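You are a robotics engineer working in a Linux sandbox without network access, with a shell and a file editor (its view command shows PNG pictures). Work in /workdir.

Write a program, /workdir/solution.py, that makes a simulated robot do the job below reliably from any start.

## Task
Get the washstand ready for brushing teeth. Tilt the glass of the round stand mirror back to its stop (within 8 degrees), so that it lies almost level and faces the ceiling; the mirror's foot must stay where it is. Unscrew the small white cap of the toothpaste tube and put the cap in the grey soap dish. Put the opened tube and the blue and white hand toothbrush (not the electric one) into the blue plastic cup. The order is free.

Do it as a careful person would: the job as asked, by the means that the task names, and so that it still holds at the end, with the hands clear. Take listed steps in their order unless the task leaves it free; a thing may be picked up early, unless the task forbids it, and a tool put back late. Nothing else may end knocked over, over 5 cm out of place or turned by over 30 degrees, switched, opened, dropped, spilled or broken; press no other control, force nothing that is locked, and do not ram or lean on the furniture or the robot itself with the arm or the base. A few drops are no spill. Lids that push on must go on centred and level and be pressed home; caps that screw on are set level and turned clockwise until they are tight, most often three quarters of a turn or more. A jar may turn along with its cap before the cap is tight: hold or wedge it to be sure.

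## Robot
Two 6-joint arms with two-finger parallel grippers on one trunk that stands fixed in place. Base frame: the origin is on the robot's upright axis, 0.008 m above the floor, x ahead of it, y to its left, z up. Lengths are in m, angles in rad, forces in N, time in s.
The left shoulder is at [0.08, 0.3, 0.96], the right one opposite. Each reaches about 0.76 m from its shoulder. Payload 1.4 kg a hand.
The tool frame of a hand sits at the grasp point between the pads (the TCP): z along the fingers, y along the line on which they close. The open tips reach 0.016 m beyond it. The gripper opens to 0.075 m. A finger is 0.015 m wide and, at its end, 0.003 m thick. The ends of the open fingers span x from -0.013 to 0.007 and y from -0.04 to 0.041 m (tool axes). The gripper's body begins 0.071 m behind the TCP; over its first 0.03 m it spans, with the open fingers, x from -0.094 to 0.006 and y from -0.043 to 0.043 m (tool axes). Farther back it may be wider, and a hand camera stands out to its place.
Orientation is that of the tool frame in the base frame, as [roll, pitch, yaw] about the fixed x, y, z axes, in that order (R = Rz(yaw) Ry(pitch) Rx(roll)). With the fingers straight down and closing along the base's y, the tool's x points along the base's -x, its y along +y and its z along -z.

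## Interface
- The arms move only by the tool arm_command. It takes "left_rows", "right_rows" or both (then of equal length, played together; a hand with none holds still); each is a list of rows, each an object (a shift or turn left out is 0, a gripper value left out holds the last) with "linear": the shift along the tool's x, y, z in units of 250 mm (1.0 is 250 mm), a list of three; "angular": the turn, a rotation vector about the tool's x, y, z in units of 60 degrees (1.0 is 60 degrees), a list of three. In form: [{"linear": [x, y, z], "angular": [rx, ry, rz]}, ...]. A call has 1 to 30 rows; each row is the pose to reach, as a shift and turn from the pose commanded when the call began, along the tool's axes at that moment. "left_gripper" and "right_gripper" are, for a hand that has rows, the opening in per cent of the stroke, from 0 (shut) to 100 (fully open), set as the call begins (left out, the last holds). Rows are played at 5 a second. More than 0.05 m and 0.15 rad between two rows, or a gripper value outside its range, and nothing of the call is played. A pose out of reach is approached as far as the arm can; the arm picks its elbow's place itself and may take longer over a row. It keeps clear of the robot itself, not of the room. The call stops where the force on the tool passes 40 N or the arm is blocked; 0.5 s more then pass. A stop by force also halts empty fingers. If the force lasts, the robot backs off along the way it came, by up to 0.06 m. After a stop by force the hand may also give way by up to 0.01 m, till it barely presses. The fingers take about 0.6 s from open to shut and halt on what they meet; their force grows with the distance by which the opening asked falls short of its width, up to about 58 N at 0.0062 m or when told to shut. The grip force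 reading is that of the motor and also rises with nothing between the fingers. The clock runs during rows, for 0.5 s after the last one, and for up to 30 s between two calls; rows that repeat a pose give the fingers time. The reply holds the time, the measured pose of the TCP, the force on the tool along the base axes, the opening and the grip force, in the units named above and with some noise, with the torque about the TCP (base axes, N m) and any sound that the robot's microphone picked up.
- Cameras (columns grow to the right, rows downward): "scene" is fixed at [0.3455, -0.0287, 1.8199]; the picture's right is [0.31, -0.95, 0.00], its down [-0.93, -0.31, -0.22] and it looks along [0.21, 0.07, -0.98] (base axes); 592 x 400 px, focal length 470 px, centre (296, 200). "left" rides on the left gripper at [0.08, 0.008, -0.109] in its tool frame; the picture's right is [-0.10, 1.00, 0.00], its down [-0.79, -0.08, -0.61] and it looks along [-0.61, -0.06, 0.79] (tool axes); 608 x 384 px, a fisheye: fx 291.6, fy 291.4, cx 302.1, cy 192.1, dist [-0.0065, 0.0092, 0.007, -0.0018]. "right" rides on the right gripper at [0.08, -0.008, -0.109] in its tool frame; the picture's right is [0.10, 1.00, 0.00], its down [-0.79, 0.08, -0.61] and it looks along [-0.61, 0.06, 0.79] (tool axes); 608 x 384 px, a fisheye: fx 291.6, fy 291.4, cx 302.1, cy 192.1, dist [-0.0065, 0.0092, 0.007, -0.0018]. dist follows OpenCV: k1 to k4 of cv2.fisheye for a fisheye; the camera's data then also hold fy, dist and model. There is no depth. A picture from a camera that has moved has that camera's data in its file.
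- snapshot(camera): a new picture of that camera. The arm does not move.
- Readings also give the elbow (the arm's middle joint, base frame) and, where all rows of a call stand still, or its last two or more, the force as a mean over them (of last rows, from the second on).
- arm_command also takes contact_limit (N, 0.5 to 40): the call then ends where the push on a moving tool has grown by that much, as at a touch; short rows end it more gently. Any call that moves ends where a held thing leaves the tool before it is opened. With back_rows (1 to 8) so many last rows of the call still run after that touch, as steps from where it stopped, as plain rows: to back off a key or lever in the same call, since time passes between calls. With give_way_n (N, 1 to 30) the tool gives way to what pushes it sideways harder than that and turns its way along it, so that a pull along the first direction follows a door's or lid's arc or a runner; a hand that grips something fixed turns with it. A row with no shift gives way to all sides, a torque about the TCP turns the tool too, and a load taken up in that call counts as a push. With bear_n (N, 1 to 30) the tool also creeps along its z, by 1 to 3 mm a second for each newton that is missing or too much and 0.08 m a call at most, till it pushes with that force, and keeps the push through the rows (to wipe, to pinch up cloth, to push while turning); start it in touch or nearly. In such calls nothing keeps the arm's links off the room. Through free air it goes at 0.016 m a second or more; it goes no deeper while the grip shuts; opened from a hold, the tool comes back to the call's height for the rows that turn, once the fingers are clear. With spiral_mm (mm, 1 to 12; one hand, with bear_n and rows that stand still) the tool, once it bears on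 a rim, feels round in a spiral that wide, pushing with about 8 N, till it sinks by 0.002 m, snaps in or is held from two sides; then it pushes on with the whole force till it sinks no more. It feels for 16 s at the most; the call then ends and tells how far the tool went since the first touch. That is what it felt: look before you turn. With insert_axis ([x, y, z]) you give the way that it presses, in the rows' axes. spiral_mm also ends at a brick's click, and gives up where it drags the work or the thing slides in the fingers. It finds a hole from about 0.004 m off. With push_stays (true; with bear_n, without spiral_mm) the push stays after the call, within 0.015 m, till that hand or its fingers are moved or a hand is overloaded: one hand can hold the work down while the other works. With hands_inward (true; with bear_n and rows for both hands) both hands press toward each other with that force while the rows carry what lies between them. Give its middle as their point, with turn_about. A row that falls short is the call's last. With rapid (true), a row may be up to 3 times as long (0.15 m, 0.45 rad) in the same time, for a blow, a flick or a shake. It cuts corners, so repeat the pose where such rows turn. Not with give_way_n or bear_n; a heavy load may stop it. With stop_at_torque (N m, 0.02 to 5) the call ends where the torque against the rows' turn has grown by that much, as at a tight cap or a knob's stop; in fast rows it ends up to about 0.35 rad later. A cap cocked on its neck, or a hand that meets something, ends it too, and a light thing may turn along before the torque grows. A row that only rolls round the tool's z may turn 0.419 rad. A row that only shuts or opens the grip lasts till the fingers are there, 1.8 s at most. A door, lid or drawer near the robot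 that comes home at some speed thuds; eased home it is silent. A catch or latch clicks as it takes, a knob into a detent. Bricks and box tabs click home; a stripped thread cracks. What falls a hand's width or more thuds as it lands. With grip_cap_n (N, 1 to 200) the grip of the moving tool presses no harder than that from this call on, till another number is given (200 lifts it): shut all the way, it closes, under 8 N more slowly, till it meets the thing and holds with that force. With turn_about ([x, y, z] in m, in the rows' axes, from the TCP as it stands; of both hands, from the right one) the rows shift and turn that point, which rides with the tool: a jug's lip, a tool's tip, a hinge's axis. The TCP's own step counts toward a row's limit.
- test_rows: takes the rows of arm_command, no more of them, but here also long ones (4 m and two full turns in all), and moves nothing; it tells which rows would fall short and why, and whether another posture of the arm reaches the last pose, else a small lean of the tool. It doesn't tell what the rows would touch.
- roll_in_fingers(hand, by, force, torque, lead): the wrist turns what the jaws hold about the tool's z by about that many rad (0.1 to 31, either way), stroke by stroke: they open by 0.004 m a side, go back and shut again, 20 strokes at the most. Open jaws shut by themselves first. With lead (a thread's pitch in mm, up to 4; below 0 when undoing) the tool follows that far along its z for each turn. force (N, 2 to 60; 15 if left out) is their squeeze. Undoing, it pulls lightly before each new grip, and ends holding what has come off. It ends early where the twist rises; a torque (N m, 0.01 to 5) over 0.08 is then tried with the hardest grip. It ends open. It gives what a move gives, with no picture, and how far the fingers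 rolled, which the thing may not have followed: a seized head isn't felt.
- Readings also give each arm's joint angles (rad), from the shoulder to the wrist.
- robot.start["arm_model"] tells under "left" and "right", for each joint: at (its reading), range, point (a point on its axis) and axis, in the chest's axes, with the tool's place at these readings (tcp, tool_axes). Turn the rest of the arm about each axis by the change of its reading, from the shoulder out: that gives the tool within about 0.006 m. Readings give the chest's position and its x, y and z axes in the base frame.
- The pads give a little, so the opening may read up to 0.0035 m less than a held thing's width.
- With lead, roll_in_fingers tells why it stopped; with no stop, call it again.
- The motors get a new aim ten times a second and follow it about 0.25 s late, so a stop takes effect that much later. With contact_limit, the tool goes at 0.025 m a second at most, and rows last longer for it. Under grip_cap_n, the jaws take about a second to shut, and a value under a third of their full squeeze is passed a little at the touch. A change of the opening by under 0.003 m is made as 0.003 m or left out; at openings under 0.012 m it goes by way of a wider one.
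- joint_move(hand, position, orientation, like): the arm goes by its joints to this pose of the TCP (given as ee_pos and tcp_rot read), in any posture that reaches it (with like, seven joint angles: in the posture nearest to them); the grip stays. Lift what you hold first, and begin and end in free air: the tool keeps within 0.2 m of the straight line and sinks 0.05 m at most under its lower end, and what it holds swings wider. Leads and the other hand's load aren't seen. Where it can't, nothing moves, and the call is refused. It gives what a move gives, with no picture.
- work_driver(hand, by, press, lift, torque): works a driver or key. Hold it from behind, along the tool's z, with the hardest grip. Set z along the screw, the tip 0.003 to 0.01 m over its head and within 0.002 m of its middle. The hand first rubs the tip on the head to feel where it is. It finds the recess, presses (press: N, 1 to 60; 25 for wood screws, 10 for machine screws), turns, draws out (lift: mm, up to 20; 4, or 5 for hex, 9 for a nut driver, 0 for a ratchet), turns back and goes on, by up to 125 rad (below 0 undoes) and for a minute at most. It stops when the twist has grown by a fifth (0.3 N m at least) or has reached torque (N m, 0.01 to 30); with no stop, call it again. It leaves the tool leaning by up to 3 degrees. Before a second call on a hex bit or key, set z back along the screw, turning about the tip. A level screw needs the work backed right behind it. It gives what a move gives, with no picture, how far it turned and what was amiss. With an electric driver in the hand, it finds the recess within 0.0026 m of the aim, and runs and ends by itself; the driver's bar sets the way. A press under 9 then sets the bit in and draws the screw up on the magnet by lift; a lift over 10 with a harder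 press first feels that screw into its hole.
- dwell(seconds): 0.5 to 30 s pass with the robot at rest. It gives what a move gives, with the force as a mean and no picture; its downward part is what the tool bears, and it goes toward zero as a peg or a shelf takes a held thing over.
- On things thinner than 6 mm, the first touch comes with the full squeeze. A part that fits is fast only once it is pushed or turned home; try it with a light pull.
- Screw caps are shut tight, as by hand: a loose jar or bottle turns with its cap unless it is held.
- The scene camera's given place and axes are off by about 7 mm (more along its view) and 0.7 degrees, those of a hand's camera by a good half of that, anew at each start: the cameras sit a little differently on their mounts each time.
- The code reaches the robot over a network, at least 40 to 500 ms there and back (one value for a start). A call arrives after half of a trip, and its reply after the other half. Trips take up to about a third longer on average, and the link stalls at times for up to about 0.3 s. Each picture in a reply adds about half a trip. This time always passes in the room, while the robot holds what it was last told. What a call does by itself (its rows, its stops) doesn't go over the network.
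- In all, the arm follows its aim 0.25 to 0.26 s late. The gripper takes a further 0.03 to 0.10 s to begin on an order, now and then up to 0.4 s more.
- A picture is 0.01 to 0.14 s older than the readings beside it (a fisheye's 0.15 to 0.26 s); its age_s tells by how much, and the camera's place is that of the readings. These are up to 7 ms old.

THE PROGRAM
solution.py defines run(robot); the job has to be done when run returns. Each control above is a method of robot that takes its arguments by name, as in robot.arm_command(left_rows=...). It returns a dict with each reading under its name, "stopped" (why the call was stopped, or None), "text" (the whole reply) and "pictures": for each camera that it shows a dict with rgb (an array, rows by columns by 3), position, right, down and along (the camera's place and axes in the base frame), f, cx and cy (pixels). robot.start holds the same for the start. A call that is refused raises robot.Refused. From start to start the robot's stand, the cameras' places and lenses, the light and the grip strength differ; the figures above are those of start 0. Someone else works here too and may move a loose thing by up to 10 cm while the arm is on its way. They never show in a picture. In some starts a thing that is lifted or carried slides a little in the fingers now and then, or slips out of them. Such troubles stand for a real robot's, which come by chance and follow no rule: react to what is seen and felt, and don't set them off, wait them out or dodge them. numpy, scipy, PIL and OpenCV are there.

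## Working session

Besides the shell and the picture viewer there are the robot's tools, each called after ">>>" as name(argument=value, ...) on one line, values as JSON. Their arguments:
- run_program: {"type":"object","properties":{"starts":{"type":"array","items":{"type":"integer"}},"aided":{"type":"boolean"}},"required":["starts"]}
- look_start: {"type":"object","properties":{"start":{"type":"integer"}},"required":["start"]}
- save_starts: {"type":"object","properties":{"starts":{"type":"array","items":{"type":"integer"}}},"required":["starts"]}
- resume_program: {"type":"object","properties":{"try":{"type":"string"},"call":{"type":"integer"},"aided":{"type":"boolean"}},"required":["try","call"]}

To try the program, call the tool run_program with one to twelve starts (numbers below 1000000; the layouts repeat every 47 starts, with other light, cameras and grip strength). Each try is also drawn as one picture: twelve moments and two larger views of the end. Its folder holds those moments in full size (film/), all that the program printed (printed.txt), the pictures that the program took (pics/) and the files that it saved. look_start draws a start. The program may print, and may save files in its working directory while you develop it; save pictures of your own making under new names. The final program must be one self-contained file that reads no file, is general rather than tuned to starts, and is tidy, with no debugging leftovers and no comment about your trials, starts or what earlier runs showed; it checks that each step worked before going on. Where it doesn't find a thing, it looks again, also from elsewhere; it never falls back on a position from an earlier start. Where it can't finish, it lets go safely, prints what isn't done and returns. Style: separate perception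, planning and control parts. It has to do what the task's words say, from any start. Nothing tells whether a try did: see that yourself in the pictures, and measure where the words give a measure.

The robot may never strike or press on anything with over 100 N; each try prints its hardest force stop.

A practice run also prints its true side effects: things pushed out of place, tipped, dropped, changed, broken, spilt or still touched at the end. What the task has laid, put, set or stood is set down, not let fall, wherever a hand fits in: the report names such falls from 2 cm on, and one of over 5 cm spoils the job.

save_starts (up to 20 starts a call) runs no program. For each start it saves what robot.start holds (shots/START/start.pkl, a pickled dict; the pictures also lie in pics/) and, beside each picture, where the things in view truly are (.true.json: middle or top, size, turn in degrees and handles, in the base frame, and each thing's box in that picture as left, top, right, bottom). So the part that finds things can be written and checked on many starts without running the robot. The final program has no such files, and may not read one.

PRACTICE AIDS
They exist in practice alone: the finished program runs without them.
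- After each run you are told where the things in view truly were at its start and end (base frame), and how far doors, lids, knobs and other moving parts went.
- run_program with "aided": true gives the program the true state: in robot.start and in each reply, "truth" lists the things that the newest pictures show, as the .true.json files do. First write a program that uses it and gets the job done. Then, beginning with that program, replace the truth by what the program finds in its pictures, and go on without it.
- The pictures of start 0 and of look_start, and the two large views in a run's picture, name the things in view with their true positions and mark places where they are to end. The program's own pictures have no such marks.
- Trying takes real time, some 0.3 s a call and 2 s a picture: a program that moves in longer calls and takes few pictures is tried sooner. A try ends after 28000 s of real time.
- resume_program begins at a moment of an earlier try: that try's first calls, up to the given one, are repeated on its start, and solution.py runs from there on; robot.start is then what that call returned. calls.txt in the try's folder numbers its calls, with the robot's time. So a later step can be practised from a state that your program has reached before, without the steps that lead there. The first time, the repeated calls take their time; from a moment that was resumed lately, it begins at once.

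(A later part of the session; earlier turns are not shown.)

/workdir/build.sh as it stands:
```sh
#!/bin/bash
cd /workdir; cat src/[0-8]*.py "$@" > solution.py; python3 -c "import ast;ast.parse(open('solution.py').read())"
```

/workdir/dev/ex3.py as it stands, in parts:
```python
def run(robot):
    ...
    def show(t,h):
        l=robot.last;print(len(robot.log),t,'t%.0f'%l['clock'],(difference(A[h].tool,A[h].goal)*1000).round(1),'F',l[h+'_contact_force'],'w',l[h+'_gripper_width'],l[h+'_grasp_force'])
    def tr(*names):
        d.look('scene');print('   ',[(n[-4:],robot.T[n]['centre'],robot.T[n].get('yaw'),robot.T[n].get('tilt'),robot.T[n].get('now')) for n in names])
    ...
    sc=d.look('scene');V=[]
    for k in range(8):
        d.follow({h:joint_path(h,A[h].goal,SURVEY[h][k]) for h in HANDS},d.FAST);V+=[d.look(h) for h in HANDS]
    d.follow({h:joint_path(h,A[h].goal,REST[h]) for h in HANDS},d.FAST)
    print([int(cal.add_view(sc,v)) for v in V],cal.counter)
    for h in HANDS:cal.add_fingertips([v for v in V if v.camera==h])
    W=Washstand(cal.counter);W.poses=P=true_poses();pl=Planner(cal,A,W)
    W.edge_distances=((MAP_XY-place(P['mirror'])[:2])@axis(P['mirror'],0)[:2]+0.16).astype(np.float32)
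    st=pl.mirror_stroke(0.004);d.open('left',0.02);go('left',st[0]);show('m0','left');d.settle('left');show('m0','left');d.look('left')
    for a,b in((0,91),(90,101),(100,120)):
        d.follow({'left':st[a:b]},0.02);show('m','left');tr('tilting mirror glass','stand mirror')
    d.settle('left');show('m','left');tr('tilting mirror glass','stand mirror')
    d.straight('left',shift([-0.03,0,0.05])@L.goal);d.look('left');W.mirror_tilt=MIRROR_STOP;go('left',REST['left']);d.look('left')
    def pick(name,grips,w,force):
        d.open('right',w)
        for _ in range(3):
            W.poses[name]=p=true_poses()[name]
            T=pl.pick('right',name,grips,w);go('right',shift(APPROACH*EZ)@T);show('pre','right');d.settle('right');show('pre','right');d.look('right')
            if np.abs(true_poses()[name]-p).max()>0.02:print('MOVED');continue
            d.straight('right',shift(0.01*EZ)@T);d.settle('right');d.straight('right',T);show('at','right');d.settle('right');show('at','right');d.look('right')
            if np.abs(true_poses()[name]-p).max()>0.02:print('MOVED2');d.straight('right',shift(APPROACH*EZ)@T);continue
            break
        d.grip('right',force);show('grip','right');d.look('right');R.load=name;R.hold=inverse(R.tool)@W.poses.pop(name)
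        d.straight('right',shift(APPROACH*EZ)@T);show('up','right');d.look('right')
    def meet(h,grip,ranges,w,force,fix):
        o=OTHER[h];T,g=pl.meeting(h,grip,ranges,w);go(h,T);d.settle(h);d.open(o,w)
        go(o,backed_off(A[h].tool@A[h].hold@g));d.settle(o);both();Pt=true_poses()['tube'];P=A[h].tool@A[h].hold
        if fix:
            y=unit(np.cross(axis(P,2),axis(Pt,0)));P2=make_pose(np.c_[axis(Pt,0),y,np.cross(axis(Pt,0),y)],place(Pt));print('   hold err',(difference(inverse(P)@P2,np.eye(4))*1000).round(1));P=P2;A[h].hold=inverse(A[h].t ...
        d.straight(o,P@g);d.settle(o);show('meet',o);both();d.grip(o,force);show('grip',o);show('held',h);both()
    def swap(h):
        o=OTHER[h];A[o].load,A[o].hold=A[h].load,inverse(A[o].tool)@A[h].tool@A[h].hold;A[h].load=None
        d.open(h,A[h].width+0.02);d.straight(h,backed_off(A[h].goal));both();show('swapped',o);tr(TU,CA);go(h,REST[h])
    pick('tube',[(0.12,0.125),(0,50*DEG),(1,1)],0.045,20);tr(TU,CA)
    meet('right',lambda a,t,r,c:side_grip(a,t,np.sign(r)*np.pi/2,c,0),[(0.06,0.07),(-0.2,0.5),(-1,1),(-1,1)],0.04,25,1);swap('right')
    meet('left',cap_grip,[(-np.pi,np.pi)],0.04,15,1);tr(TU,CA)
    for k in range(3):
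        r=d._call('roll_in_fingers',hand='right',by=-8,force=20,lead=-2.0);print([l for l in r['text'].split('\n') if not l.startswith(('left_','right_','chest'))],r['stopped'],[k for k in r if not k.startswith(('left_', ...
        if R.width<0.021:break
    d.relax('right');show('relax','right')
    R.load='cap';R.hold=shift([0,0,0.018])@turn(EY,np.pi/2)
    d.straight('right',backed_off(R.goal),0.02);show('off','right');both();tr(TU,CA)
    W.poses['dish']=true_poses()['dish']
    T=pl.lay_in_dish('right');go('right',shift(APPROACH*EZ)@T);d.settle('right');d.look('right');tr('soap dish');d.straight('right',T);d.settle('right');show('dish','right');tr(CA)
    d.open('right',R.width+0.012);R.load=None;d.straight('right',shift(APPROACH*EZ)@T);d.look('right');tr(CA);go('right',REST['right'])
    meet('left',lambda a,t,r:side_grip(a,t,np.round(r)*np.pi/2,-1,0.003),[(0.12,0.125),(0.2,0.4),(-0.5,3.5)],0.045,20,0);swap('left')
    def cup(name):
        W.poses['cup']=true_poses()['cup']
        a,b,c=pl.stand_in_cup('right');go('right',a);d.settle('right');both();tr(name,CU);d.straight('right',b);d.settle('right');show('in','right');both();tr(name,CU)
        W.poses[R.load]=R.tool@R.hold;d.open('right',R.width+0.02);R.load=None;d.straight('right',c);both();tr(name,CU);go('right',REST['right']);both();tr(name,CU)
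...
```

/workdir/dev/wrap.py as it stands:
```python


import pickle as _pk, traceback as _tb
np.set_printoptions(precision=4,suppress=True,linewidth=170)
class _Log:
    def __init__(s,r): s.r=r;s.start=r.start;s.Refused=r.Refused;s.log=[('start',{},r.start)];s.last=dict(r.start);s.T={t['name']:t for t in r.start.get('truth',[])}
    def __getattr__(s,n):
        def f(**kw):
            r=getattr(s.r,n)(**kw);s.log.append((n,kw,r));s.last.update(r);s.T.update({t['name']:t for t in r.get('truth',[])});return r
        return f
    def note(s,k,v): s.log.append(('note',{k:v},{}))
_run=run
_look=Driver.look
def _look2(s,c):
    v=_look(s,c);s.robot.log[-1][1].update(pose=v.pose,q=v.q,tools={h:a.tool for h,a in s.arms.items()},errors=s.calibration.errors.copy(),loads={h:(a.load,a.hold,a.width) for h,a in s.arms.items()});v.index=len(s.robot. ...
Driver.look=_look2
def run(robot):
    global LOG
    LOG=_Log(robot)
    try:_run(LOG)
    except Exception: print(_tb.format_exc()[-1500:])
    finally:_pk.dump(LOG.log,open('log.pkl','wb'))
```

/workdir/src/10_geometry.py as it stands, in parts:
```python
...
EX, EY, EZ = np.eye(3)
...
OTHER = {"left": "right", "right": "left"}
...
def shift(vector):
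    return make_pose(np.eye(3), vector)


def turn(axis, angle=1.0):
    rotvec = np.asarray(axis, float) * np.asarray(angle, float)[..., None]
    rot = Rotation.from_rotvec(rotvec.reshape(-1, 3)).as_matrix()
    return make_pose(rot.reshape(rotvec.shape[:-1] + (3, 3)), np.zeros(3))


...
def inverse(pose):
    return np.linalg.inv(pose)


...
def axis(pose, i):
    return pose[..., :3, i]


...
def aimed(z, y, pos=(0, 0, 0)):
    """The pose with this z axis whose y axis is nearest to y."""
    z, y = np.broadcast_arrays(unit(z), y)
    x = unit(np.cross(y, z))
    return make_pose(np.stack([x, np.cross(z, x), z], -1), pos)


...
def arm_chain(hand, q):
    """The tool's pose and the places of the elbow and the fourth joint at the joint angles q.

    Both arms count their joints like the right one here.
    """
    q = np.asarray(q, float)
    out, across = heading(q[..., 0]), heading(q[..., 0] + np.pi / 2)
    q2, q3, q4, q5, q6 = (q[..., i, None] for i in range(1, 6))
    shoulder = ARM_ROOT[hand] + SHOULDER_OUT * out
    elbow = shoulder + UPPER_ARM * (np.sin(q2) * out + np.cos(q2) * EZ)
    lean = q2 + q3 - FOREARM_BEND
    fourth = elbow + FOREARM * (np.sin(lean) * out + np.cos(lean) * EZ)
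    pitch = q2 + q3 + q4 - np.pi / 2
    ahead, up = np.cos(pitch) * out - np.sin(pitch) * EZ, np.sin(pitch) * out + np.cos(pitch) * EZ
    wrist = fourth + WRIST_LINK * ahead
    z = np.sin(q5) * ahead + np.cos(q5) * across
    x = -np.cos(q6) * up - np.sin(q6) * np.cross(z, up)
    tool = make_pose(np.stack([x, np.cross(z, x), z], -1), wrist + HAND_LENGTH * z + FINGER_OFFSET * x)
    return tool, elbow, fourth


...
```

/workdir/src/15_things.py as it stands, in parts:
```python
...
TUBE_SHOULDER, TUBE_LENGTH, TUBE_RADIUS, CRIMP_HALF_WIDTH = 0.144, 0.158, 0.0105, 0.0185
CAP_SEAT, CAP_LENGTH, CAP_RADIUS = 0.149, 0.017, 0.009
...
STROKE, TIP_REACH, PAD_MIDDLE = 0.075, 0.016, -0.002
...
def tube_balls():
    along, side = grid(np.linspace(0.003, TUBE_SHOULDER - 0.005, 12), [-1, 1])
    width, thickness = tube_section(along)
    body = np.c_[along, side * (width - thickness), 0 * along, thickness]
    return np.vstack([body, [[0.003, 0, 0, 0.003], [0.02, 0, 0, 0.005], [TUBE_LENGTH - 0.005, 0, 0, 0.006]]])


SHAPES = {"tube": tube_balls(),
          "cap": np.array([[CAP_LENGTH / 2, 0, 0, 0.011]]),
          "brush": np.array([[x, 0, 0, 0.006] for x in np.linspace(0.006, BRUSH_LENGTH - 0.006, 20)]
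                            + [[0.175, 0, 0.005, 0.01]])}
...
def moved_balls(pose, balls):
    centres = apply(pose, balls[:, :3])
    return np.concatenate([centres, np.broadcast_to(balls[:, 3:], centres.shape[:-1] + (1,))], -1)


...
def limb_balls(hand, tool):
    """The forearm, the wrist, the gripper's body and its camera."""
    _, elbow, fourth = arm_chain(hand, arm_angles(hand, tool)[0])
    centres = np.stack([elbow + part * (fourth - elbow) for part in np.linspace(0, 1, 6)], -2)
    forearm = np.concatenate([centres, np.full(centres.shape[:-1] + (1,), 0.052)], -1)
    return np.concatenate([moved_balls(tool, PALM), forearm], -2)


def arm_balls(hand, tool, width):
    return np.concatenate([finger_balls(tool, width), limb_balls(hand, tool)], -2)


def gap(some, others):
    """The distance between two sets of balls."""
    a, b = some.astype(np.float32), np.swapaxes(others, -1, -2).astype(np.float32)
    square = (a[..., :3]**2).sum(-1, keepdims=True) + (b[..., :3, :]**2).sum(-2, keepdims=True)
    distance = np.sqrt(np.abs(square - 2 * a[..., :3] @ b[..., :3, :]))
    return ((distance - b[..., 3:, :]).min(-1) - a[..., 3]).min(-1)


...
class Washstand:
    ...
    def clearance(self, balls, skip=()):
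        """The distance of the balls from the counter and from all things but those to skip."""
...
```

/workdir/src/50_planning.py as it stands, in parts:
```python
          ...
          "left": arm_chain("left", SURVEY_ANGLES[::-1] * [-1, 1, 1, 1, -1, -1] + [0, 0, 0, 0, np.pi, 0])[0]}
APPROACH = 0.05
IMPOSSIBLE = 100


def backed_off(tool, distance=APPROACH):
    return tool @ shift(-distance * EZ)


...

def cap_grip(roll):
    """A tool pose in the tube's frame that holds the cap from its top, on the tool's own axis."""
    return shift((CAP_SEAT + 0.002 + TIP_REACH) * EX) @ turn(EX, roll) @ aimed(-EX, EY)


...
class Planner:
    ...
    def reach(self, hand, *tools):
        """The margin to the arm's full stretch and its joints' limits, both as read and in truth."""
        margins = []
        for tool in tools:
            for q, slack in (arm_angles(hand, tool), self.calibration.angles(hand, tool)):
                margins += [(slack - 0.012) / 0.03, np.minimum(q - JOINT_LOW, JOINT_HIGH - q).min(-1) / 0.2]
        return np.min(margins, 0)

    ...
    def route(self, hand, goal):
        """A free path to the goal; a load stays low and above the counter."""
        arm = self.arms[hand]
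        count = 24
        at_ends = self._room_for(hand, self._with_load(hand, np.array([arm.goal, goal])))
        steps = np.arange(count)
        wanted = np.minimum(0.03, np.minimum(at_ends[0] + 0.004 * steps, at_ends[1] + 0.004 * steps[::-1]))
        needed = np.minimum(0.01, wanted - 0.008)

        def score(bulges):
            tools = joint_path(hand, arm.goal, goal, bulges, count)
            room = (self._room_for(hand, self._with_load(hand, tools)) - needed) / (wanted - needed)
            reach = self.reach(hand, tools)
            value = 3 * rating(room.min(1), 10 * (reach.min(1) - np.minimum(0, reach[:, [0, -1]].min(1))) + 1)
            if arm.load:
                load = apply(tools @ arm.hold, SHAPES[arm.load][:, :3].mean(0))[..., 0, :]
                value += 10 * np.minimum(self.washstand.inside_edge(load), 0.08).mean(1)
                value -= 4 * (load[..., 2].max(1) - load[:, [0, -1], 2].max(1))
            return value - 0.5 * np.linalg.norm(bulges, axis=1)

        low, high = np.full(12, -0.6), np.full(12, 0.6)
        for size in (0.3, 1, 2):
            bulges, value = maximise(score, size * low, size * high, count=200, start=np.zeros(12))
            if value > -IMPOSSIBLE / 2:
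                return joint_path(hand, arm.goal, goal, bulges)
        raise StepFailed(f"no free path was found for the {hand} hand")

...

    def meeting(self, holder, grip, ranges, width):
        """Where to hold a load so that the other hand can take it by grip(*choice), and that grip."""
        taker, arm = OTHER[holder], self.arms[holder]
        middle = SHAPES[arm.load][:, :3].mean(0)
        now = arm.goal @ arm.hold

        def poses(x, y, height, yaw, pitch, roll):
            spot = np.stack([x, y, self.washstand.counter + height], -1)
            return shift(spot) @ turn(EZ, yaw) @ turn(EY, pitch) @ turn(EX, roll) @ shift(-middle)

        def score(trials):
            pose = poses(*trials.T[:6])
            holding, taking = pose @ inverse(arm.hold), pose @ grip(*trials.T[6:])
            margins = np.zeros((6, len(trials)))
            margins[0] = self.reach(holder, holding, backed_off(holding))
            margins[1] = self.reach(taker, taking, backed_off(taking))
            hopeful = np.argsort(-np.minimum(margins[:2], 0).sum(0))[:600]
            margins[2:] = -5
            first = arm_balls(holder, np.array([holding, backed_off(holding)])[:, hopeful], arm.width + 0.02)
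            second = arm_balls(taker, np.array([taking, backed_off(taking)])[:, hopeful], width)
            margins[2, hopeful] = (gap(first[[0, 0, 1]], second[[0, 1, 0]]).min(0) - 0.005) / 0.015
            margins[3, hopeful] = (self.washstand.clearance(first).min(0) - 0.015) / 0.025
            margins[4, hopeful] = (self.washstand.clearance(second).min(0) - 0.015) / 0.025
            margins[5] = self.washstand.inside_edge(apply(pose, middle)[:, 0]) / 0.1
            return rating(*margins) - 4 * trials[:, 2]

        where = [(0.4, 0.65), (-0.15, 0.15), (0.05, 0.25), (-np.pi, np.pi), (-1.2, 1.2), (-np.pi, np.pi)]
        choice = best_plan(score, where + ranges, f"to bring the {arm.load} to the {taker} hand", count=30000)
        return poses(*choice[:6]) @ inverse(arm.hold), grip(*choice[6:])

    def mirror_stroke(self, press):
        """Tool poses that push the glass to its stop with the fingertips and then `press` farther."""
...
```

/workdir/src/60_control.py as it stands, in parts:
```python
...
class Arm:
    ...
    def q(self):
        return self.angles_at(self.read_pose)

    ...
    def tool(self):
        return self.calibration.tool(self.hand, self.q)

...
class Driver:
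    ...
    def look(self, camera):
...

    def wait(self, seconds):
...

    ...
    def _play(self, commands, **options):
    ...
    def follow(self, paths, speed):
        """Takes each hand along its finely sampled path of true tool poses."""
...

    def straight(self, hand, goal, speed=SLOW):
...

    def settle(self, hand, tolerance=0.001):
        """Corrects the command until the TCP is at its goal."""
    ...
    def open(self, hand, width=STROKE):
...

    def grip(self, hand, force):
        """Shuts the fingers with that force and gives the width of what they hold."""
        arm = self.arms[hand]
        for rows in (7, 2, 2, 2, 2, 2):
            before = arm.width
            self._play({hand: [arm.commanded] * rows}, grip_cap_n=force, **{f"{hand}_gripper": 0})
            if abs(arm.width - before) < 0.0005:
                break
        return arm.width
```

View /workdir/pics/z.png

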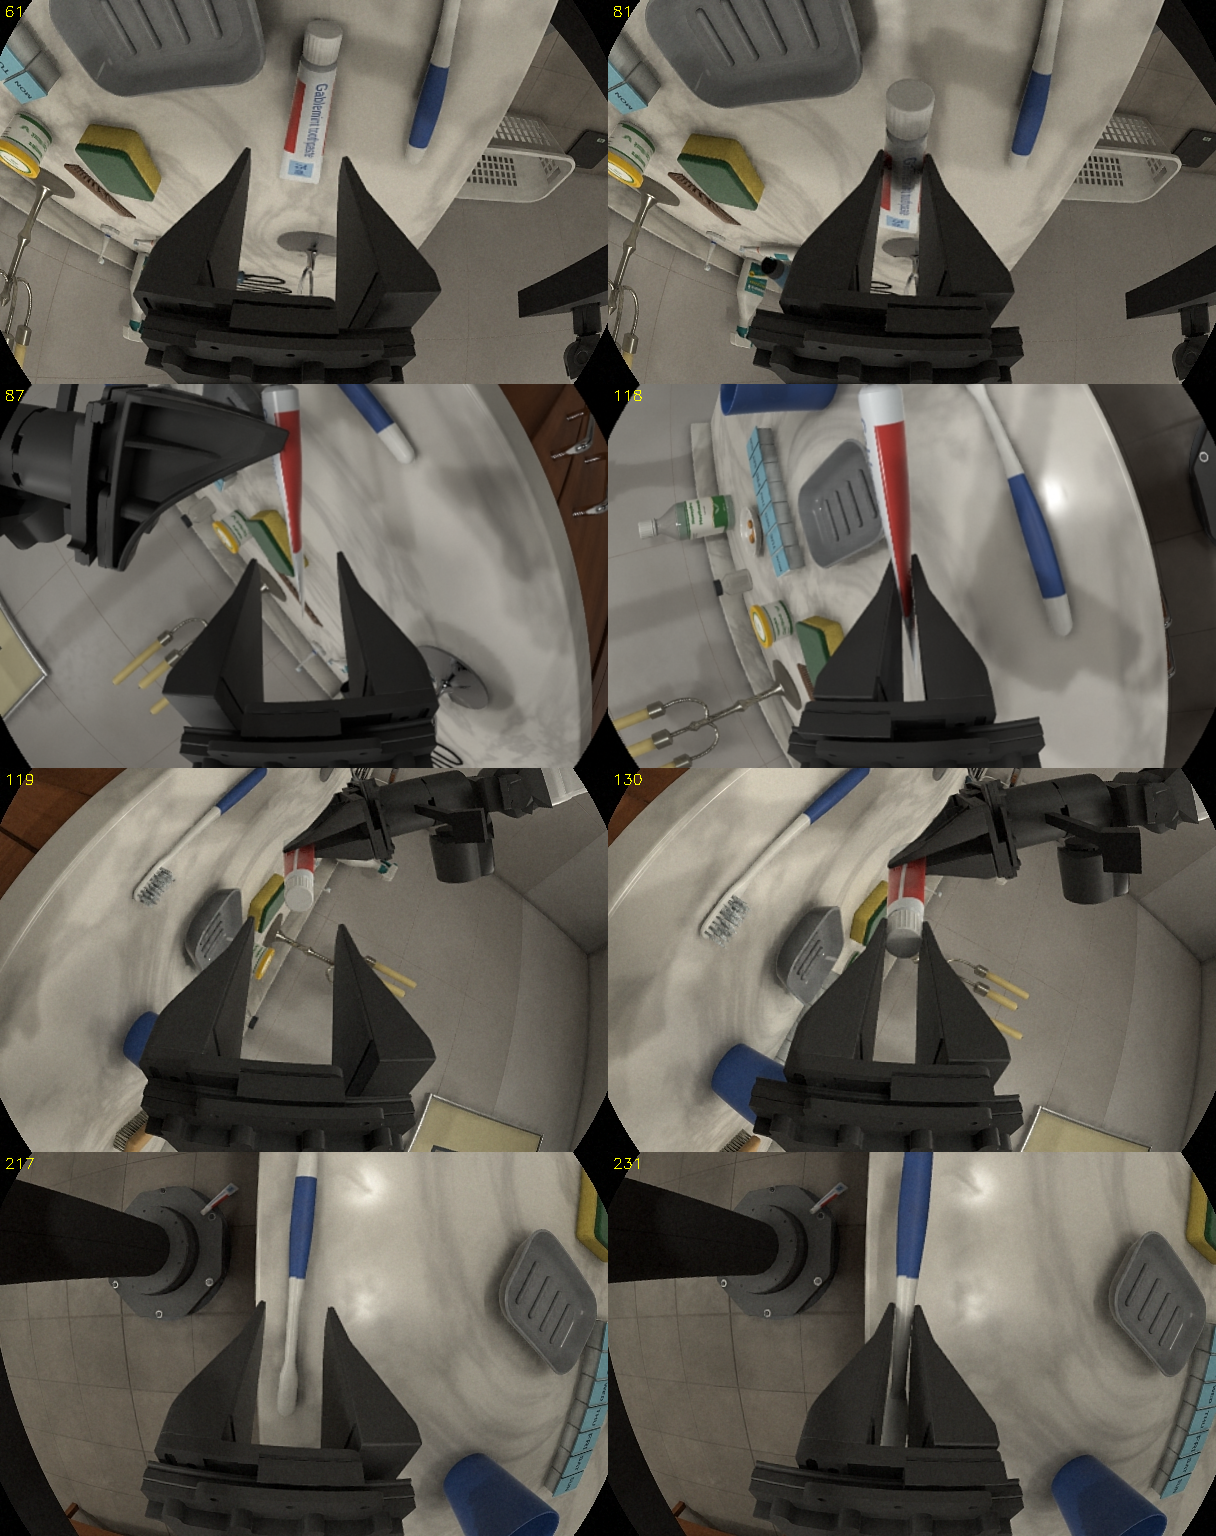

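```bash
cd /workdir; python3 - <<'E'
p='src/10_geometry.py';s=open(p).read()
s=s.replace("The tool's pose and the places of the elbow and the fourth joint at the joint angles q.","The tool's pose and the places of elbow, fourth joint and fifth motor at the joint angles q.").replace("return tool, elbow, fourth","return tool, elbow, fourth, wrist + 0.05 * up")
open(p,'w').write(s)
p='src/15_things.py';s=open(p).read()
s=s.replace("_, elbow, fourth = arm_chain","_, elbow, fourth, motor = arm_chain").replace("for part in np.linspace(0, 1, 6)], -2)","for part in np.linspace(0, 1, 6)] + [motor], -2)")
s=s.replace("[TUBE_LENGTH - 0.005, 0, 0, 0.006]","[TUBE_LENGTH, 0, 0, 0.011]")
open(p,'w').write(s)
p='src/60_control.py';s=open(p).read()
s=s.replace('''        for rows in (7, 2, 2, 2, 2, 2):
            before = arm.width
            self._play({hand: [arm.commanded] * rows}, grip_cap_n=force, **{f"{hand}_gripper": 0})
            if abs(arm.width - before) < 0.0005:
                break
''','''        self._play({hand: [arm.commanded] * 7}, grip_cap_n=force, **{f"{hand}_gripper": 0})
        for _ in range(6):
            before = arm.width
            self.wait(0.6)
            if abs(arm.width - before) < 0.00025:
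                break
''')
open(p,'w').write(s)
p='src/50_planning.py';s=open(p).read()
s=s.replace('''        wanted = np.minimum(0.03, np.minimum(at_ends[0] + 0.004 * steps, at_ends[1] + 0.004 * steps[::-1]))
        needed = np.minimum(0.01, wanted - 0.008)
''','''        needed = np.minimum(0.012, np.minimum(at_ends[0] + 0.001 * steps, at_ends[1] + 0.001 * steps[::-1]) - 0.003)
        wanted = np.minimum(0.04, np.minimum(at_ends[0] + 0.006 * steps, at_ends[1] + 0.006 * steps[::-1]))
''').replace("count = 24","count = 30")
s=s.replace('''def cap_grip(roll):
    """A tool pose in the tube's frame that holds the cap from its top, on the tool's own axis."""
    return shift((CAP_SEAT + 0.002 + TIP_REACH) * EX) @ turn(EX, roll) @ aimed(-EX, EY)
''','''def cap_grip(roll):
    """A tool pose in the tube's frame that holds the cap from its top."""
    return shift(CAP_SEAT * EX) @ turn(EX, roll) @ inverse(CAP_HOLD)
''')
s=s.replace("APPROACH = 0.05\n","APPROACH = 0.05\nCAP_HOLD = shift([-0.003, 0, TIP_REACH + 0.002]) @ turn(EY, np.pi / 2)\n")
s=s.replace('''    def meeting(self, holder, grip, ranges, width):
        """Where to hold a load so that the other hand can take it by grip(*choice), and that grip."""''','''    def meeting(self, holder, grip, ranges, width, twist=0.0):
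        """Where to hold a load so that the other hand can take it by grip(*choice), and that grip.

        With a twist, the load points upward and the other hand can turn that far about its axis.
        """''')
i=s.index("            holding, taking = pose @");j=s.index("            margins[5] =")
s=s[:i]+'''            holding = pose @ inverse(arm.hold)
            taking = [pose @ turn(EX, angle) @ grip(*trials.T[6:]) for angle in np.linspace(0, twist, 4 if twist else 1)]
            holding, taking = np.array([holding, backed_off(holding)]), np.array(taking + [backed_off(taking[0]), backed_off(taking[-1])])
            margins = np.full((6, len(trials)), -5.0)
            margins[0], margins[1] = self.reach(holder, *holding), self.reach(taker, *taking)
            hopeful = np.argsort(-np.minimum(margins[:2], 0).sum(0))[:400]
            first = arm_balls(holder, holding[:, hopeful], arm.width + 0.02)
            second = arm_balls(taker, taking[:, hopeful], width)
            margins[2, hopeful] = (np.minimum(gap(first[0], second).min(0), gap(first[1], second[0])) - 0.005) / 0.015
            margins[3, hopeful] = (self.washstand.clearance(first).min(0) - 0.015) / 0.025
            margins[4, hopeful] = (self.washstand.clearance(second).min(0) - 0.015) / 0.025
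            margins[3] = np.minimum(margins[3], (self.washstand.clearance(moved_balls(pose, SHAPES[arm.load][[0, -1]])) - 0.02) / 0.02)
'''+s[j:]
s=s.replace("(-1.2, 1.2), (-np.pi, np.pi)]","(-1.2, -0.3 if twist else 1.2), (-np.pi, np.pi)]")
open(p,'w').write(s)

p='dev/ex3.py';s=open(p).read()
i=s.index("    for a,b in((0,91)");j=s.index("    d.straight('left',shift([-0.03")
s=s[:i]+"    d.follow({'left':st},0.025);d.settle('left',0.002);show('m','left');tr('tilting mirror glass','stand mirror')\n"+s[j:]
s=s.replace("mirror_stroke(0.004)","mirror_stroke(0.002)").replace("show('m0','left');d.settle('left');show('m0','left');","")
s=s.replace("show('pre','right');d.settle('right');show('pre','right');","d.settle('right',0.003);").replace("show('at','right');d.settle","d.settle")
s=s.replace("def meet(h,grip,ranges,w,force,fix):","def meet(h,grip,ranges,w,force,fix,twist=0):").replace("pl.meeting(h,grip,ranges,w)","pl.meeting(h,grip,ranges,w,twist)")
i=s.index("    meet('left',cap_grip");j=s.index("    d.straight('right',backed_off(R.goal),0.02)")
s=s[:i]+'''    TW=2.2;meet('left',cap_grip,[(-np.pi,np.pi)],0.04,30,1,TW);tr(TU,CA)
    P=L.tool@L.hold;g=inverse(P)@R.goal
    def along():return (inverse(L.tool@L.hold)@R.tool)[0,3]
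    for k in range(12):
        d.follow({'right':P@turn(EX,np.linspace(0,TW,200))@g},d.FAST);a0=along();d.look('right');tr(TU,CA)
        T=R.goal;d.straight('right',backed_off(T,0.012),0.015);a1=along();print('stroke',k,'%.4f %.4f'%(a0,a1-a0),R.width,robot.last['right_contact_force'],robot.last['right_ft_torque'])
        if a1-a0>0.007:break
        d.straight('right',T);d.open('right',0.035);d.follow({'right':P@turn(EX,np.linspace(TW,0,200))@g},d.FAST)
        P=L.tool@L.hold;g=shift(0.0007*EX)@g;d.straight('right',P@g);d.settle('right',0.0015);d.look('right');d.grip('right',30)
    R.load='cap';R.hold=CAP_HOLD
'''+s[j:]
s=s.replace("o=OTHER[h];A[o].load,","o=OTHER[h];assert A[o].width>0.003;A[o].load,")
open(p,'w').write(s)
s=open('dev/wrap.py').read()
s=s.replace("def run(robot):\n    global LOG","import builtins as _b\n_OUT=[]\ndef print(*a): _OUT.append(' '.join(map(str,a)))\ndef run(robot):\n    global LOG").replace("    finally:_pk","    finally:open('out.txt','w').write('\\n'.join(_OUT)+'\\n');_b.print(_OUT[-1][-300:]);_pk")
open('dev/wrap.py','w').write(s)
E
./build.sh dev/ex3.py dev/wrap.py; cd dev; python3 fake.py 3
```

```text
"to stand the {arm.load} in the cup", count=4000))[1]
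                  ~~~~~~~~~^^^^^^^^^^^^^^^^^^^^^^^^^^^^^^^^^^^^^^^^^^^^^^^^^^^^^^^^^^^^^^^^^^
  File "solution.py", line 685, in best_plan
    raise StepFailed(f"no way was found {what}")
StepFailed: no way was found to stand the tube in the cup
```

>>> run_program(starts=[0,3,4], aided=true)

```text
start 0: the program ran to its end; ended at 521 s after 273 calls; force stops 0; side effects: none; picture: runs/007_start0/film.png
truly, at the start (base frame, m): tilting mirror glass middle [0.6, 0.298, 0.89], turned to 0.0 degrees (shut 0.0, open 80.0); spare toothbrush middle [0.512, -0.035, 0.781], turned -88.0 degrees; plastic cup middle [0.658, -0.21, 0.822], turned -178.0 degrees; toothpaste tube middle [0.589, 0.031, 0.778], turned 169.0 degrees; stand mirror middle [0.6, 0.298, 0.831], turned -178.0 degrees; toothpaste tube cap middle [0.575, -0.046, 0.783], turned 169.0 degrees; soap dish middle [0.663, -0.07, 0.784], turned -178.0 degrees; right top drawer middle [0.691, -0.358, 0.624], slid to 0.0 (shut 0.0, open 0.38); nail brush middle [0.793, -0.355, 0.789], turned -158.0 degrees; sunday lid middle [0.816, -0.234, 0.798], turned to -0.0 degrees (shut 0.0, open 115.0); saturday lid middle [0.815, -0.204, 0.798], turned to -0.0 degrees (shut 0.0, open 115.0); friday lid middle [0.814, -0.174, 0.798], turned to -0.0 degrees (shut 0.0, open 115.0)
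truly, at the end (base frame, m): tilting mirror glass middle [0.6, 0.298, 0.89], turned to 80.0 degrees (shut 0.0, open 80.0); spare toothbrush middle [0.649, -0.19, 0.863], turned 83.0 degrees; plastic cup middle [0.659, -0.209, 0.822], turned -177.0 degrees; toothpaste tube middle [0.67, -0.199, 0.849], turned -47.0 degrees; stand mirror middle [0.6, 0.298, 0.831], turned -178.0 degrees
truly, parts that move: tilting mirror glass turns from 0 (shut) to 80 (open) degrees: 0 at the start, 0 to 80 on the way, 80 at the end; right top drawer slides from 0 (shut) to 380 (open) mm: 0 at the start, 0 to 0 on the way, 0 at the end; sunday lid turns from 0 (shut) to 115 (open) degrees: -0 at the start, -0 to -0 on the way, -0 at the end; saturday lid turns from 0 (shut) to 115 (open) degrees: -0 at the start, -0 to -0 on the way, -0 at the end; friday lid turns from 0 (shut) to 115 (open) degrees: -0 at the start, -0 to -0 on the way, -0 at the end; monday lid turns from 0 (shut) to 115 (open) degrees: -0 at the start, -0 to -0 on the way, -0 at the end; tuesday lid turns from 0 (shut) to 115 (open) degrees: -0 at the start, -0 to -0 on the way, -0 at the end; wednesday lid turns from 0 (shut) to 115 (open) degrees: -0 at the start, -0 to -0 on the way, -0 at the end
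    [('rush', [0.649, -0.19, 0.863], 83.0, 70, None), (' cup', [0.659, -0.209, 0.822], -177.0, 0, None)]

start 3: the program ran to its end; ended at 508 s after 263 calls; force stops 0; side effects: toothpaste is still touched; picture: runs/007_start3/film.png
truly, at the start (base frame, m): tilting mirror glass middle [0.622, 0.301, 0.903], turned to 0.0 degrees (shut 0.0, open 80.0); spare toothbrush middle [0.535, -0.033, 0.794], turned -88.0 degrees; plastic cup middle [0.681, -0.207, 0.835], turned -178.0 degrees; toothpaste tube middle [0.612, 0.033, 0.791], turned 170.0 degrees; stand mirror middle [0.622, 0.301, 0.845], turned -178.0 degrees; toothpaste tube cap middle [0.598, -0.043, 0.796], turned 170.0 degrees; soap dish middle [0.686, -0.067, 0.797], turned -178.0 degrees; right top drawer middle [0.715, -0.356, 0.638], slid to 0.0 (shut 0.0, open 0.38); nail brush middle [0.817, -0.352, 0.802], turned -158.0 degrees
truly, at the end (base frame, m): tilting mirror glass middle [0.622, 0.301, 0.903], turned to 79.4 degrees (shut 0.0, open 80.0); spare toothbrush middle [0.535, -0.033, 0.794], turned -88.0 degrees; plastic cup middle [0.681, -0.207, 0.835], turned -178.0 degrees; toothpaste tube middle [0.589, -0.009, 0.864], turned 158.0 degrees; toothpaste tube cap middle [0.571, -0.085, 0.874], turned 158.0 degrees; soap dish middle [0.686, -0.067, 0.797], turned -178.0 degrees; thursday lid middle [0.836, -0.141, 0.811], turned to -0.0 degrees (shut 0.0, open 115.0); friday lid middle [0.837, -0.171, 0.811], turned to -0.0 degrees (shut 0.0, open 115.0); sponge middle [0.811, 0.078, 0.802]; wednesday lid middle [0.835, -0.111, 0.811], turned to -0.0 degrees (shut 0.0, open 115.0); saturday lid middle [0.838, -0.201, 0.811], turned to -0.0 degrees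 (shut 0.0, open 115.0); tuesday lid middle [0.834, -0.082, 0.811], turned to -0.0 degrees (shut 0.0, open 115.0); weekly pill box middle [0.839, -0.141, 0.797], turned -178.0 degrees; sunday lid middle [0.839, -0.231, 0.811], turned to -0.0 degrees (shut 0.0, open 115.0); monday lid middle [0.833, -0.052, 0.811], turned to -0.0 degrees (shut 0.0, open 115.0); nail brush middle [0.817, -0.352, 0.802], turned -158.0 degrees
truly, parts that move: tilting mirror glass turns from 0 (shut) to 80 (open) degrees: 0 at the start, 0 to 79.4 on the way, 79.4 at the end; right top drawer slides from 0 (shut) to 380 (open) mm: 0 at the start, 0 to 0 on the way, 0 at the end; monday lid turns from 0 (shut) to 115 (open) degrees: -0 at the start, -0 to -0 on the way, -0 at the end; tuesday lid turns from 0 (shut) to 115 (open) degrees: -0 at the start, -0 to -0 on the way, -0 at the end; sunday lid turns from 0 (shut) to 115 (open) degrees: -0 at the start, -0 to -0 on the way, -0 at the end; saturday lid turns from 0 (shut) to 115 (open) degrees: -0 at the start, -0 to -0 on the way, -0 at the end; wednesday lid turns from 0 (shut) to 115 (open) degrees: -0 at the start, -0 to -0 on the way, -0 at the end; friday lid turns from 0 (shut) to 115 (open) degrees: -0 at the start, -0 to -0 on the way, -0 at the end
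  self._play(commands)
    ~~~~~~~~~~^^^^^^^^^^
  File "solution.py", line 997, in _play
    raise StepFailed(f"a move was stopped: {reply['stopped']}")
<run_path>.StepFailed: a move was stopped: stopped in row 9 (right hand): the held thing left the tool; the commanded pose is now the measured one

start 4: the program ran to its end; ended at 397 s after 270 calls; force stops 0; side effects: none; picture: runs/007_start4/film.png
truly, at the start (base frame, m): tilting mirror glass middle [0.615, 0.165, 0.902], turned to 0.0 degrees (shut 0.0, open 80.0); spare toothbrush middle [0.513, -0.164, 0.793], turned -90.0 degrees; plastic cup middle [0.651, -0.345, 0.834], turned 180.0 degrees; toothpaste tube middle [0.593, -0.101, 0.79], turned 167.0 degrees; toothpaste tube cap middle [0.575, -0.177, 0.795], turned 167.0 degrees; stand mirror middle [0.615, 0.165, 0.844], turned 180.0 degrees; soap dish middle [0.662, -0.205, 0.796], turned 180.0 degrees; friday lid middle [0.809, -0.316, 0.81], turned to -0.0 degrees (shut 0.0, open 115.0); thursday lid middle [0.809, -0.286, 0.81], turned to -0.0 degrees (shut 0.0, open 115.0); saturday lid middle [0.808, -0.346, 0.81], turned to -0.0 degrees (shut 0.0, open 115.0); wednesday lid middle [0.809, -0.256, 0.81], turned to -0.0 degrees (shut 0.0, open 115.0); right top drawer middle [0.678, -0.495, 0.637], slid to 0.0 (shut 0.0, open 0.38); weekly pill box middle [0.812, -0.286, 0.796], turned 180.0 degrees; sunday lid middle [0.808, -0.376, 0.81], turned to -0.0 degrees (shut 0.0, open 115.0); tuesday lid middle [0.809, -0.226, 0.81], turned to -0.0 degrees (shut 0.0, open 115.0); monday lid middle [0.81, -0.196, 0.81], turned to -0.0 degrees (shut 0.0, open 115.0)
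truly, at the end (base frame, m): tilting mirror glass middle [0.616, 0.165, 0.902], turned to 80.0 degrees (shut 0.0, open 80.0); spare toothbrush middle [0.624, -0.36, 0.881], turned -135.0 degrees; plastic cup middle [0.652, -0.344, 0.834], turned 179.0 degrees; toothpaste tube middle [0.667, -0.334, 0.863], turned -54.0 degrees
truly, parts that move: tilting mirror glass turns from 0 (shut) to 80 (open) degrees: 0 at the start, 0 to 80 on the way, 80 at the end; friday lid turns from 0 (shut) to 115 (open) degrees: -0 at the start, -0 to -0 on the way, -0 at the end; thursday lid turns from 0 (shut) to 115 (open) degrees: -0 at the start, -0 to -0 on the way, -0 at the end; saturday lid turns from 0 (shut) to 115 (open) degrees: -0 at the start, -0 to -0 on the way, -0 at the end; wednesday lid turns from 0 (shut) to 115 (open) degrees: -0 at the start, -0 to -0 on the way, -0 at the end; right top drawer slides from 0 (shut) to 380 (open) mm: 0 at the start, 0 to 0 on the way, 0 at the end; sunday lid turns from 0 (shut) to 115 (open) degrees: -0 at the start, -0 to -0 on the way, -0 at the end; tuesday lid turns from 0 (shut) to 115 (open) degrees: -0 at the start, -0 to -0 on the way, -0 at the end
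    [('rush', [0.624, -0.36, 0.881], -135.0, 100, None), (' cup', [0.652, -0.344, 0.834], 179.0, 0, None)]
```

```bash
cd /workdir/runs; cat 007_start0/out.txt | sed 's/, None//g' | cut -c1-140; echo; grep -E "stroke|hold err|MOVED" -B1 007_start3/out.txt | sed 's/, None//g' | cut -c1-140; echo;  grep -E "stroke|hold err|MOVED|\[\(' cap" 007_start4/out.txt | sed 's/, None//g' | cut -c1-140
```

```text
[1, 1, 1, 1, 1, 1, 1, 1, 1, 1, 1, 1, 1, 1, 1, 1] 0.7720565513084141
35 m t84 [ 1.  -0.1  1.2  2.3 -5.   3.5] F [-1.3, -0.2, 2.5] w 0.0201 0.1
    [('lass', [0.6, 0.298, 0.89], 80.0), ('rror', [0.6, 0.298, 0.831], -178.0, 0)]
55 at t120 [ 0.4  0.   1.   2.4 -0.2 -0.5] F [-0.8, -0.3, 2.3] w 0.0448 0.0
59 grip t127 [  1.   -1.7  -0.7  -1.   -2.9 -11.2] F [-0.4, -0.2, 1.5] w 0.0194 16.7
61 up t131 [ -2.7  -3.6  -9.1 -11.5  18.6 -10.8] F [-0.2, 0.6, -2.7] w 0.0194 16.9
    [('tube', [0.588, 0.029, 0.819], 171.0, 86), (' cap', [0.576, -0.048, 0.824], 171.0, 86)]
   hold err [-0.8  3.3  1.1 -0.1 12.6 11.8]
84 meet t171 [ 0.   0.3 -0.6 -1.2  1.7 -3. ] F [-1.8, 2.2, 1.3] w 0.0399 0.0
88 grip t178 [ 0.9  0.4 -1.1  5.2  0.3  3.9] F [-0.7, 0.7, 0.7] w 0.0095 26.2
88 held t178 [ 0.9 -0.   0.  -0.  -1.8  0.3] F [1.1, 0.6, -3.5] w 0.0205 23.5
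94 swapped t184 [ 0.9  0.4 -1.1  5.2  0.3  3.9] F [-0.2, 1.6, 0.8] w 0.0087 21.7
    [('tube', [0.55, -0.053, 0.841], 118.0, 91), (' cap', [0.48, -0.089, 0.839], 118.0, 91)]
   hold err [ 2.9 -0.2 -5.3 -0.   1.6  8.2]
109 meet t219 [-0.5  0.6 -0.2  1.1  3.8  1.1] F [1.4, -0.3, -2.6] w 0.0407 0.0
113 grip t226 [-0.8  1.   0.3  3.6  3.2  7.8] F [-0.3, -0.2, 0.4] w 0.0167 28.2
113 held t226 [ 0.3  0.2  0.3  3.8  1.9 -2.5] F [-0.4, 0.2, -2.3] w 0.0087 21.8
    [('tube', [0.554, -0.055, 0.841], 106.0, 61), (' cap', [0.508, -0.106, 0.878], 106.0, 61)]
    [('tube', [0.554, -0.055, 0.84], 109.0, 62), (' cap', [0.508, -0.108, 0.877], 180.0, 62)]
stroke 0 0.1676 0.0029 0.0167 [2.4, 1.3, 0.0] [0.01, -0.04, -0.07]
    [('tube', [0.554, -0.055, 0.84], 107.0, 61), (' cap', [0.507, -0.108, 0.879], -39.0, 61)]
stroke 1 0.1686 0.0033 0.0167 [4.3, 3.2, -0.9] [-0.02, -0.06, -0.11]
    [('tube', [0.554, -0.055, 0.84], 108.0, 63), (' cap', [0.507, -0.109, 0.877], 112.0, 63)]
stroke 2 0.1693 0.0111 0.0167 [3.0, 1.6, -1.7] [0.0, -0.03, -0.06]
144 off t292 [ 0.9  0.8  0.7  3.5 -5.2  0.7] F [3.7, -0.1, 1.2] w 0.0167 26.6
    [('tube', [0.554, -0.055, 0.84], 108.0, 63), (' cap', [0.471, -0.15, 0.908], 113.0, 63)]
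    [('dish', [0.663, -0.07, 0.784], -178.0, 0)]
160 dish t316 [ 0.2  0.  -0.4  1.7 -3.   0.6] F [-4.4, -1.9, -0.4] w 0.0167 26.4
    [(' cap', [0.675, -0.07, 0.793], 60.0, 50)]
    [(' cap', [0.679, -0.074, 0.789], -25.0, 75)]
175 meet t355 [-0.4 -0.5  0.3 -2.6  0.2  1.7] F [0.2, -1.3, 1.6] w 0.0448 0.1
179 grip t362 [-0.6  0.3 -1.5 -1.6  2.7  0.5] F [0.6, -0.3, 1.2] w 0.0213 16.5
179 held t362 [-0.2  0.   0.5 -2.2 -3.8  1.4] F [-0.5, 2.7, -2.9] w 0.0087 23.1
185 swapped t368 [-0.6  0.3 -1.5 -1.6  2.7  0.5] F [-0.3, -0.6, 0.3] w 0.0186 16.9
    [('tube', [0.544, -0.155, 0.899], 167.0, 145), (' cap', [0.679, -0.074, 0.789], -25.0, 75)]
    [('tube', [0.68, -0.18, 0.962], -38.0, 14), (' cup', [0.658, -0.21, 0.822], -178.0, 0)]
204 in t410 [  0.    0.3   1.7  -0.7 -10.    2.4] F [-4.5, 0.4, 2.1] w 0.0186 16.0
    [('tube', [0.664, -0.202, 0.853], -38.0, 14), (' cup', [0.658, -0.21, 0.822], -178.0, 0)]
    [('tube', [0.667, -0.199, 0.849], -41.0, 24), (' cup', [0.657, -0.21, 0.822], -178.0, 0)]
    [('tube', [0.667, -0.199, 0.849], -41.0, 24), (' cup', [0.657, -0.21, 0.822], -178.0, 0)]
238 at t463 [  5.5   2.   -1.1  16.3 -45.7  -0.5] F [-4.7, -1.3, 4.0] w 0.0296 0.1
242 grip t469 [  0.6   1.5  -1.7   9.5 -22.2   2.3] F [-5.0, -2.8, 3.5] w 0.0091 33.2
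244 up t473 [ -2.9  -3.6 -17.1 -19.3 -17.4  -0.4] F [-5.3, -1.1, -2.1] w 0.0091 33.5
    [('rush', [0.509, -0.04, 0.814], -87.0, 2)]
    [('rush', [0.632, -0.222, 0.976], -163.0, 93), (' cup', [0.657, -0.21, 0.822], -178.0, 0)]
262 in t505 [  3.1   0.4   4.5   2.6 -47.9   1.7] F [-0.1, 0.6, -3.2] w 0.0091 32.9
    [('rush', [0.642, -0.218, 0.876], 160.0, 92), (' cup', [0.66, -0.209, 0.822], -177.0, 0)]
    [('rush', [0.649, -0.19, 0.863], 83.0, 70), (' cup', [0.659, -0.209, 0.822], -177.0, 0)]
    [('rush', [0.649, -0.19, 0.863], 83.0, 70), (' cup', [0.659, -0.209, 0.822], -177.0, 0)]

    [('tube', [0.609, 0.031, 0.83], 171.0, 86), (' cap', [0.597, -0.046, 0.835], 171.0, 86)]
   hold err [ 0.   0.7 -0.9 -0.1 11.  23.3]
--
    [('tube', [0.565, 0.043, 0.846], 148.0, 91), (' cap', [0.523, -0.023, 0.845], 148.0, 91)]
   hold err [  1.    1.3  -4.5  -0.1 -22.3 -11.7]
--
    [('tube', [0.581, -0.006, 0.862], 136.0, 71), (' cap', [0.549, -0.073, 0.887], 137.0, 71)]
stroke 0 0.1668 0.0013 0.0168 [4.5, 3.3, -0.5] [0.07, 0.04, -0.18]
    [('tube', [0.582, -0.007, 0.862], 135.0, 71), (' cap', [0.548, -0.073, 0.888], 136.0, 71)]
stroke 1 0.1690 0.0020 0.0168 [4.9, 3.4, 0.1] [0.1, 0.07, -0.19]
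    [('tube', [0.582, -0.007, 0.862], 135.0, 71), (' cap', [0.548, -0.073, 0.888], 136.0, 71)]
stroke 2 0.1700 0.0018 0.0168 [4.9, 3.5, -0.3] [0.11, 0.09, -0.15]
    [('tube', [0.582, -0.007, 0.863], 136.0, 71), (' cap', [0.549, -0.074, 0.888], 137.0, 71)]
stroke 3 0.1694 0.0021 0.0168 [4.7, 3.2, 0.2] [0.09, 0.05, -0.18]
    [('tube', [0.582, -0.007, 0.863], 135.0, 71), (' cap', [0.548, -0.073, 0.889], 136.0, 71)]
stroke 4 0.1708 0.0019 0.0168 [4.6, 3.0, -3.3] [0.09, 0.05, -0.17]
    [('tube', [0.581, -0.009, 0.863], 135.0, 71), (' cap', [0.547, -0.075, 0.889], 136.0, 71)]
stroke 5 0.1700 0.0023 0.0168 [4.1, 4.0, -3.0] [0.07, 0.08, -0.27]
    [('tube', [0.581, -0.01, 0.864], 135.0, 71), (' cap', [0.547, -0.075, 0.89], 135.0, 71)]
stroke 6 0.1724 0.0014 0.0168 [7.4, 3.2, -1.8] [0.09, 0.08, -0.08]
    [('tube', [0.58, -0.009, 0.862], 135.0, 71), (' cap', [0.546, -0.075, 0.888], 135.0, 71)]
stroke 7 0.1724 0.0019 0.0168 [5.1, 4.8, -3.3] [0.03, 0.07, -0.12]
    [('tube', [0.579, -0.009, 0.862], 135.0, 71), (' cap', [0.546, -0.075, 0.888], 135.0, 71)]
stroke 8 0.1727 0.0021 0.0168 [5.8, 3.8, -3.6] [0.13, 0.11, -0.12]
    [('tube', [0.579, -0.009, 0.862], 134.0, 70), (' cap', [0.545, -0.075, 0.889], 134.0, 70)]
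stroke 9 0.1738 0.0013 0.0168 [5.1, 3.2, 0.6] [0.08, 0.05, -0.14]
    [('tube', [0.577, -0.011, 0.864], 132.0, 70), (' cap', [0.541, -0.075, 0.891], 132.0, 70)]
stroke 10 0.1739 0.0020 0.0163 [7.9, 3.4, -2.3] [0.08, 0.13, -0.03]
    [('tube', [0.579, -0.01, 0.863], 133.0, 70), (' cap', [0.543, -0.075, 0.889], 133.0, 70)]
stroke 11 0.1746 0.0022 0.0168 [5.3, 3.7, -0.1] [0.07, 0.12, -0.13]

   hold err [ 0.1 -1.8 -1.1  0.  -2.6  0.8]
   hold err [ 0.8  1.1 -1.4 -0.  -5.4 -5. ]
stroke 0 0.1673 0.0015 0.0168 [5.5, 2.5, -3.3] [-0.02, -0.11, -0.16]
stroke 1 0.1681 0.0019 0.0168 [3.8, 2.0, -2.7] [0.03, -0.05, -0.13]
stroke 2 0.1702 0.0121 0.0168 [3.3, 1.0, -0.8] [0.01, -0.06, -0.03]
    [(' cap', [0.642, -0.207, 0.803], 38.0, 36)]
    [(' cap', [0.646, -0.206, 0.801], 31.0, 16)]
```

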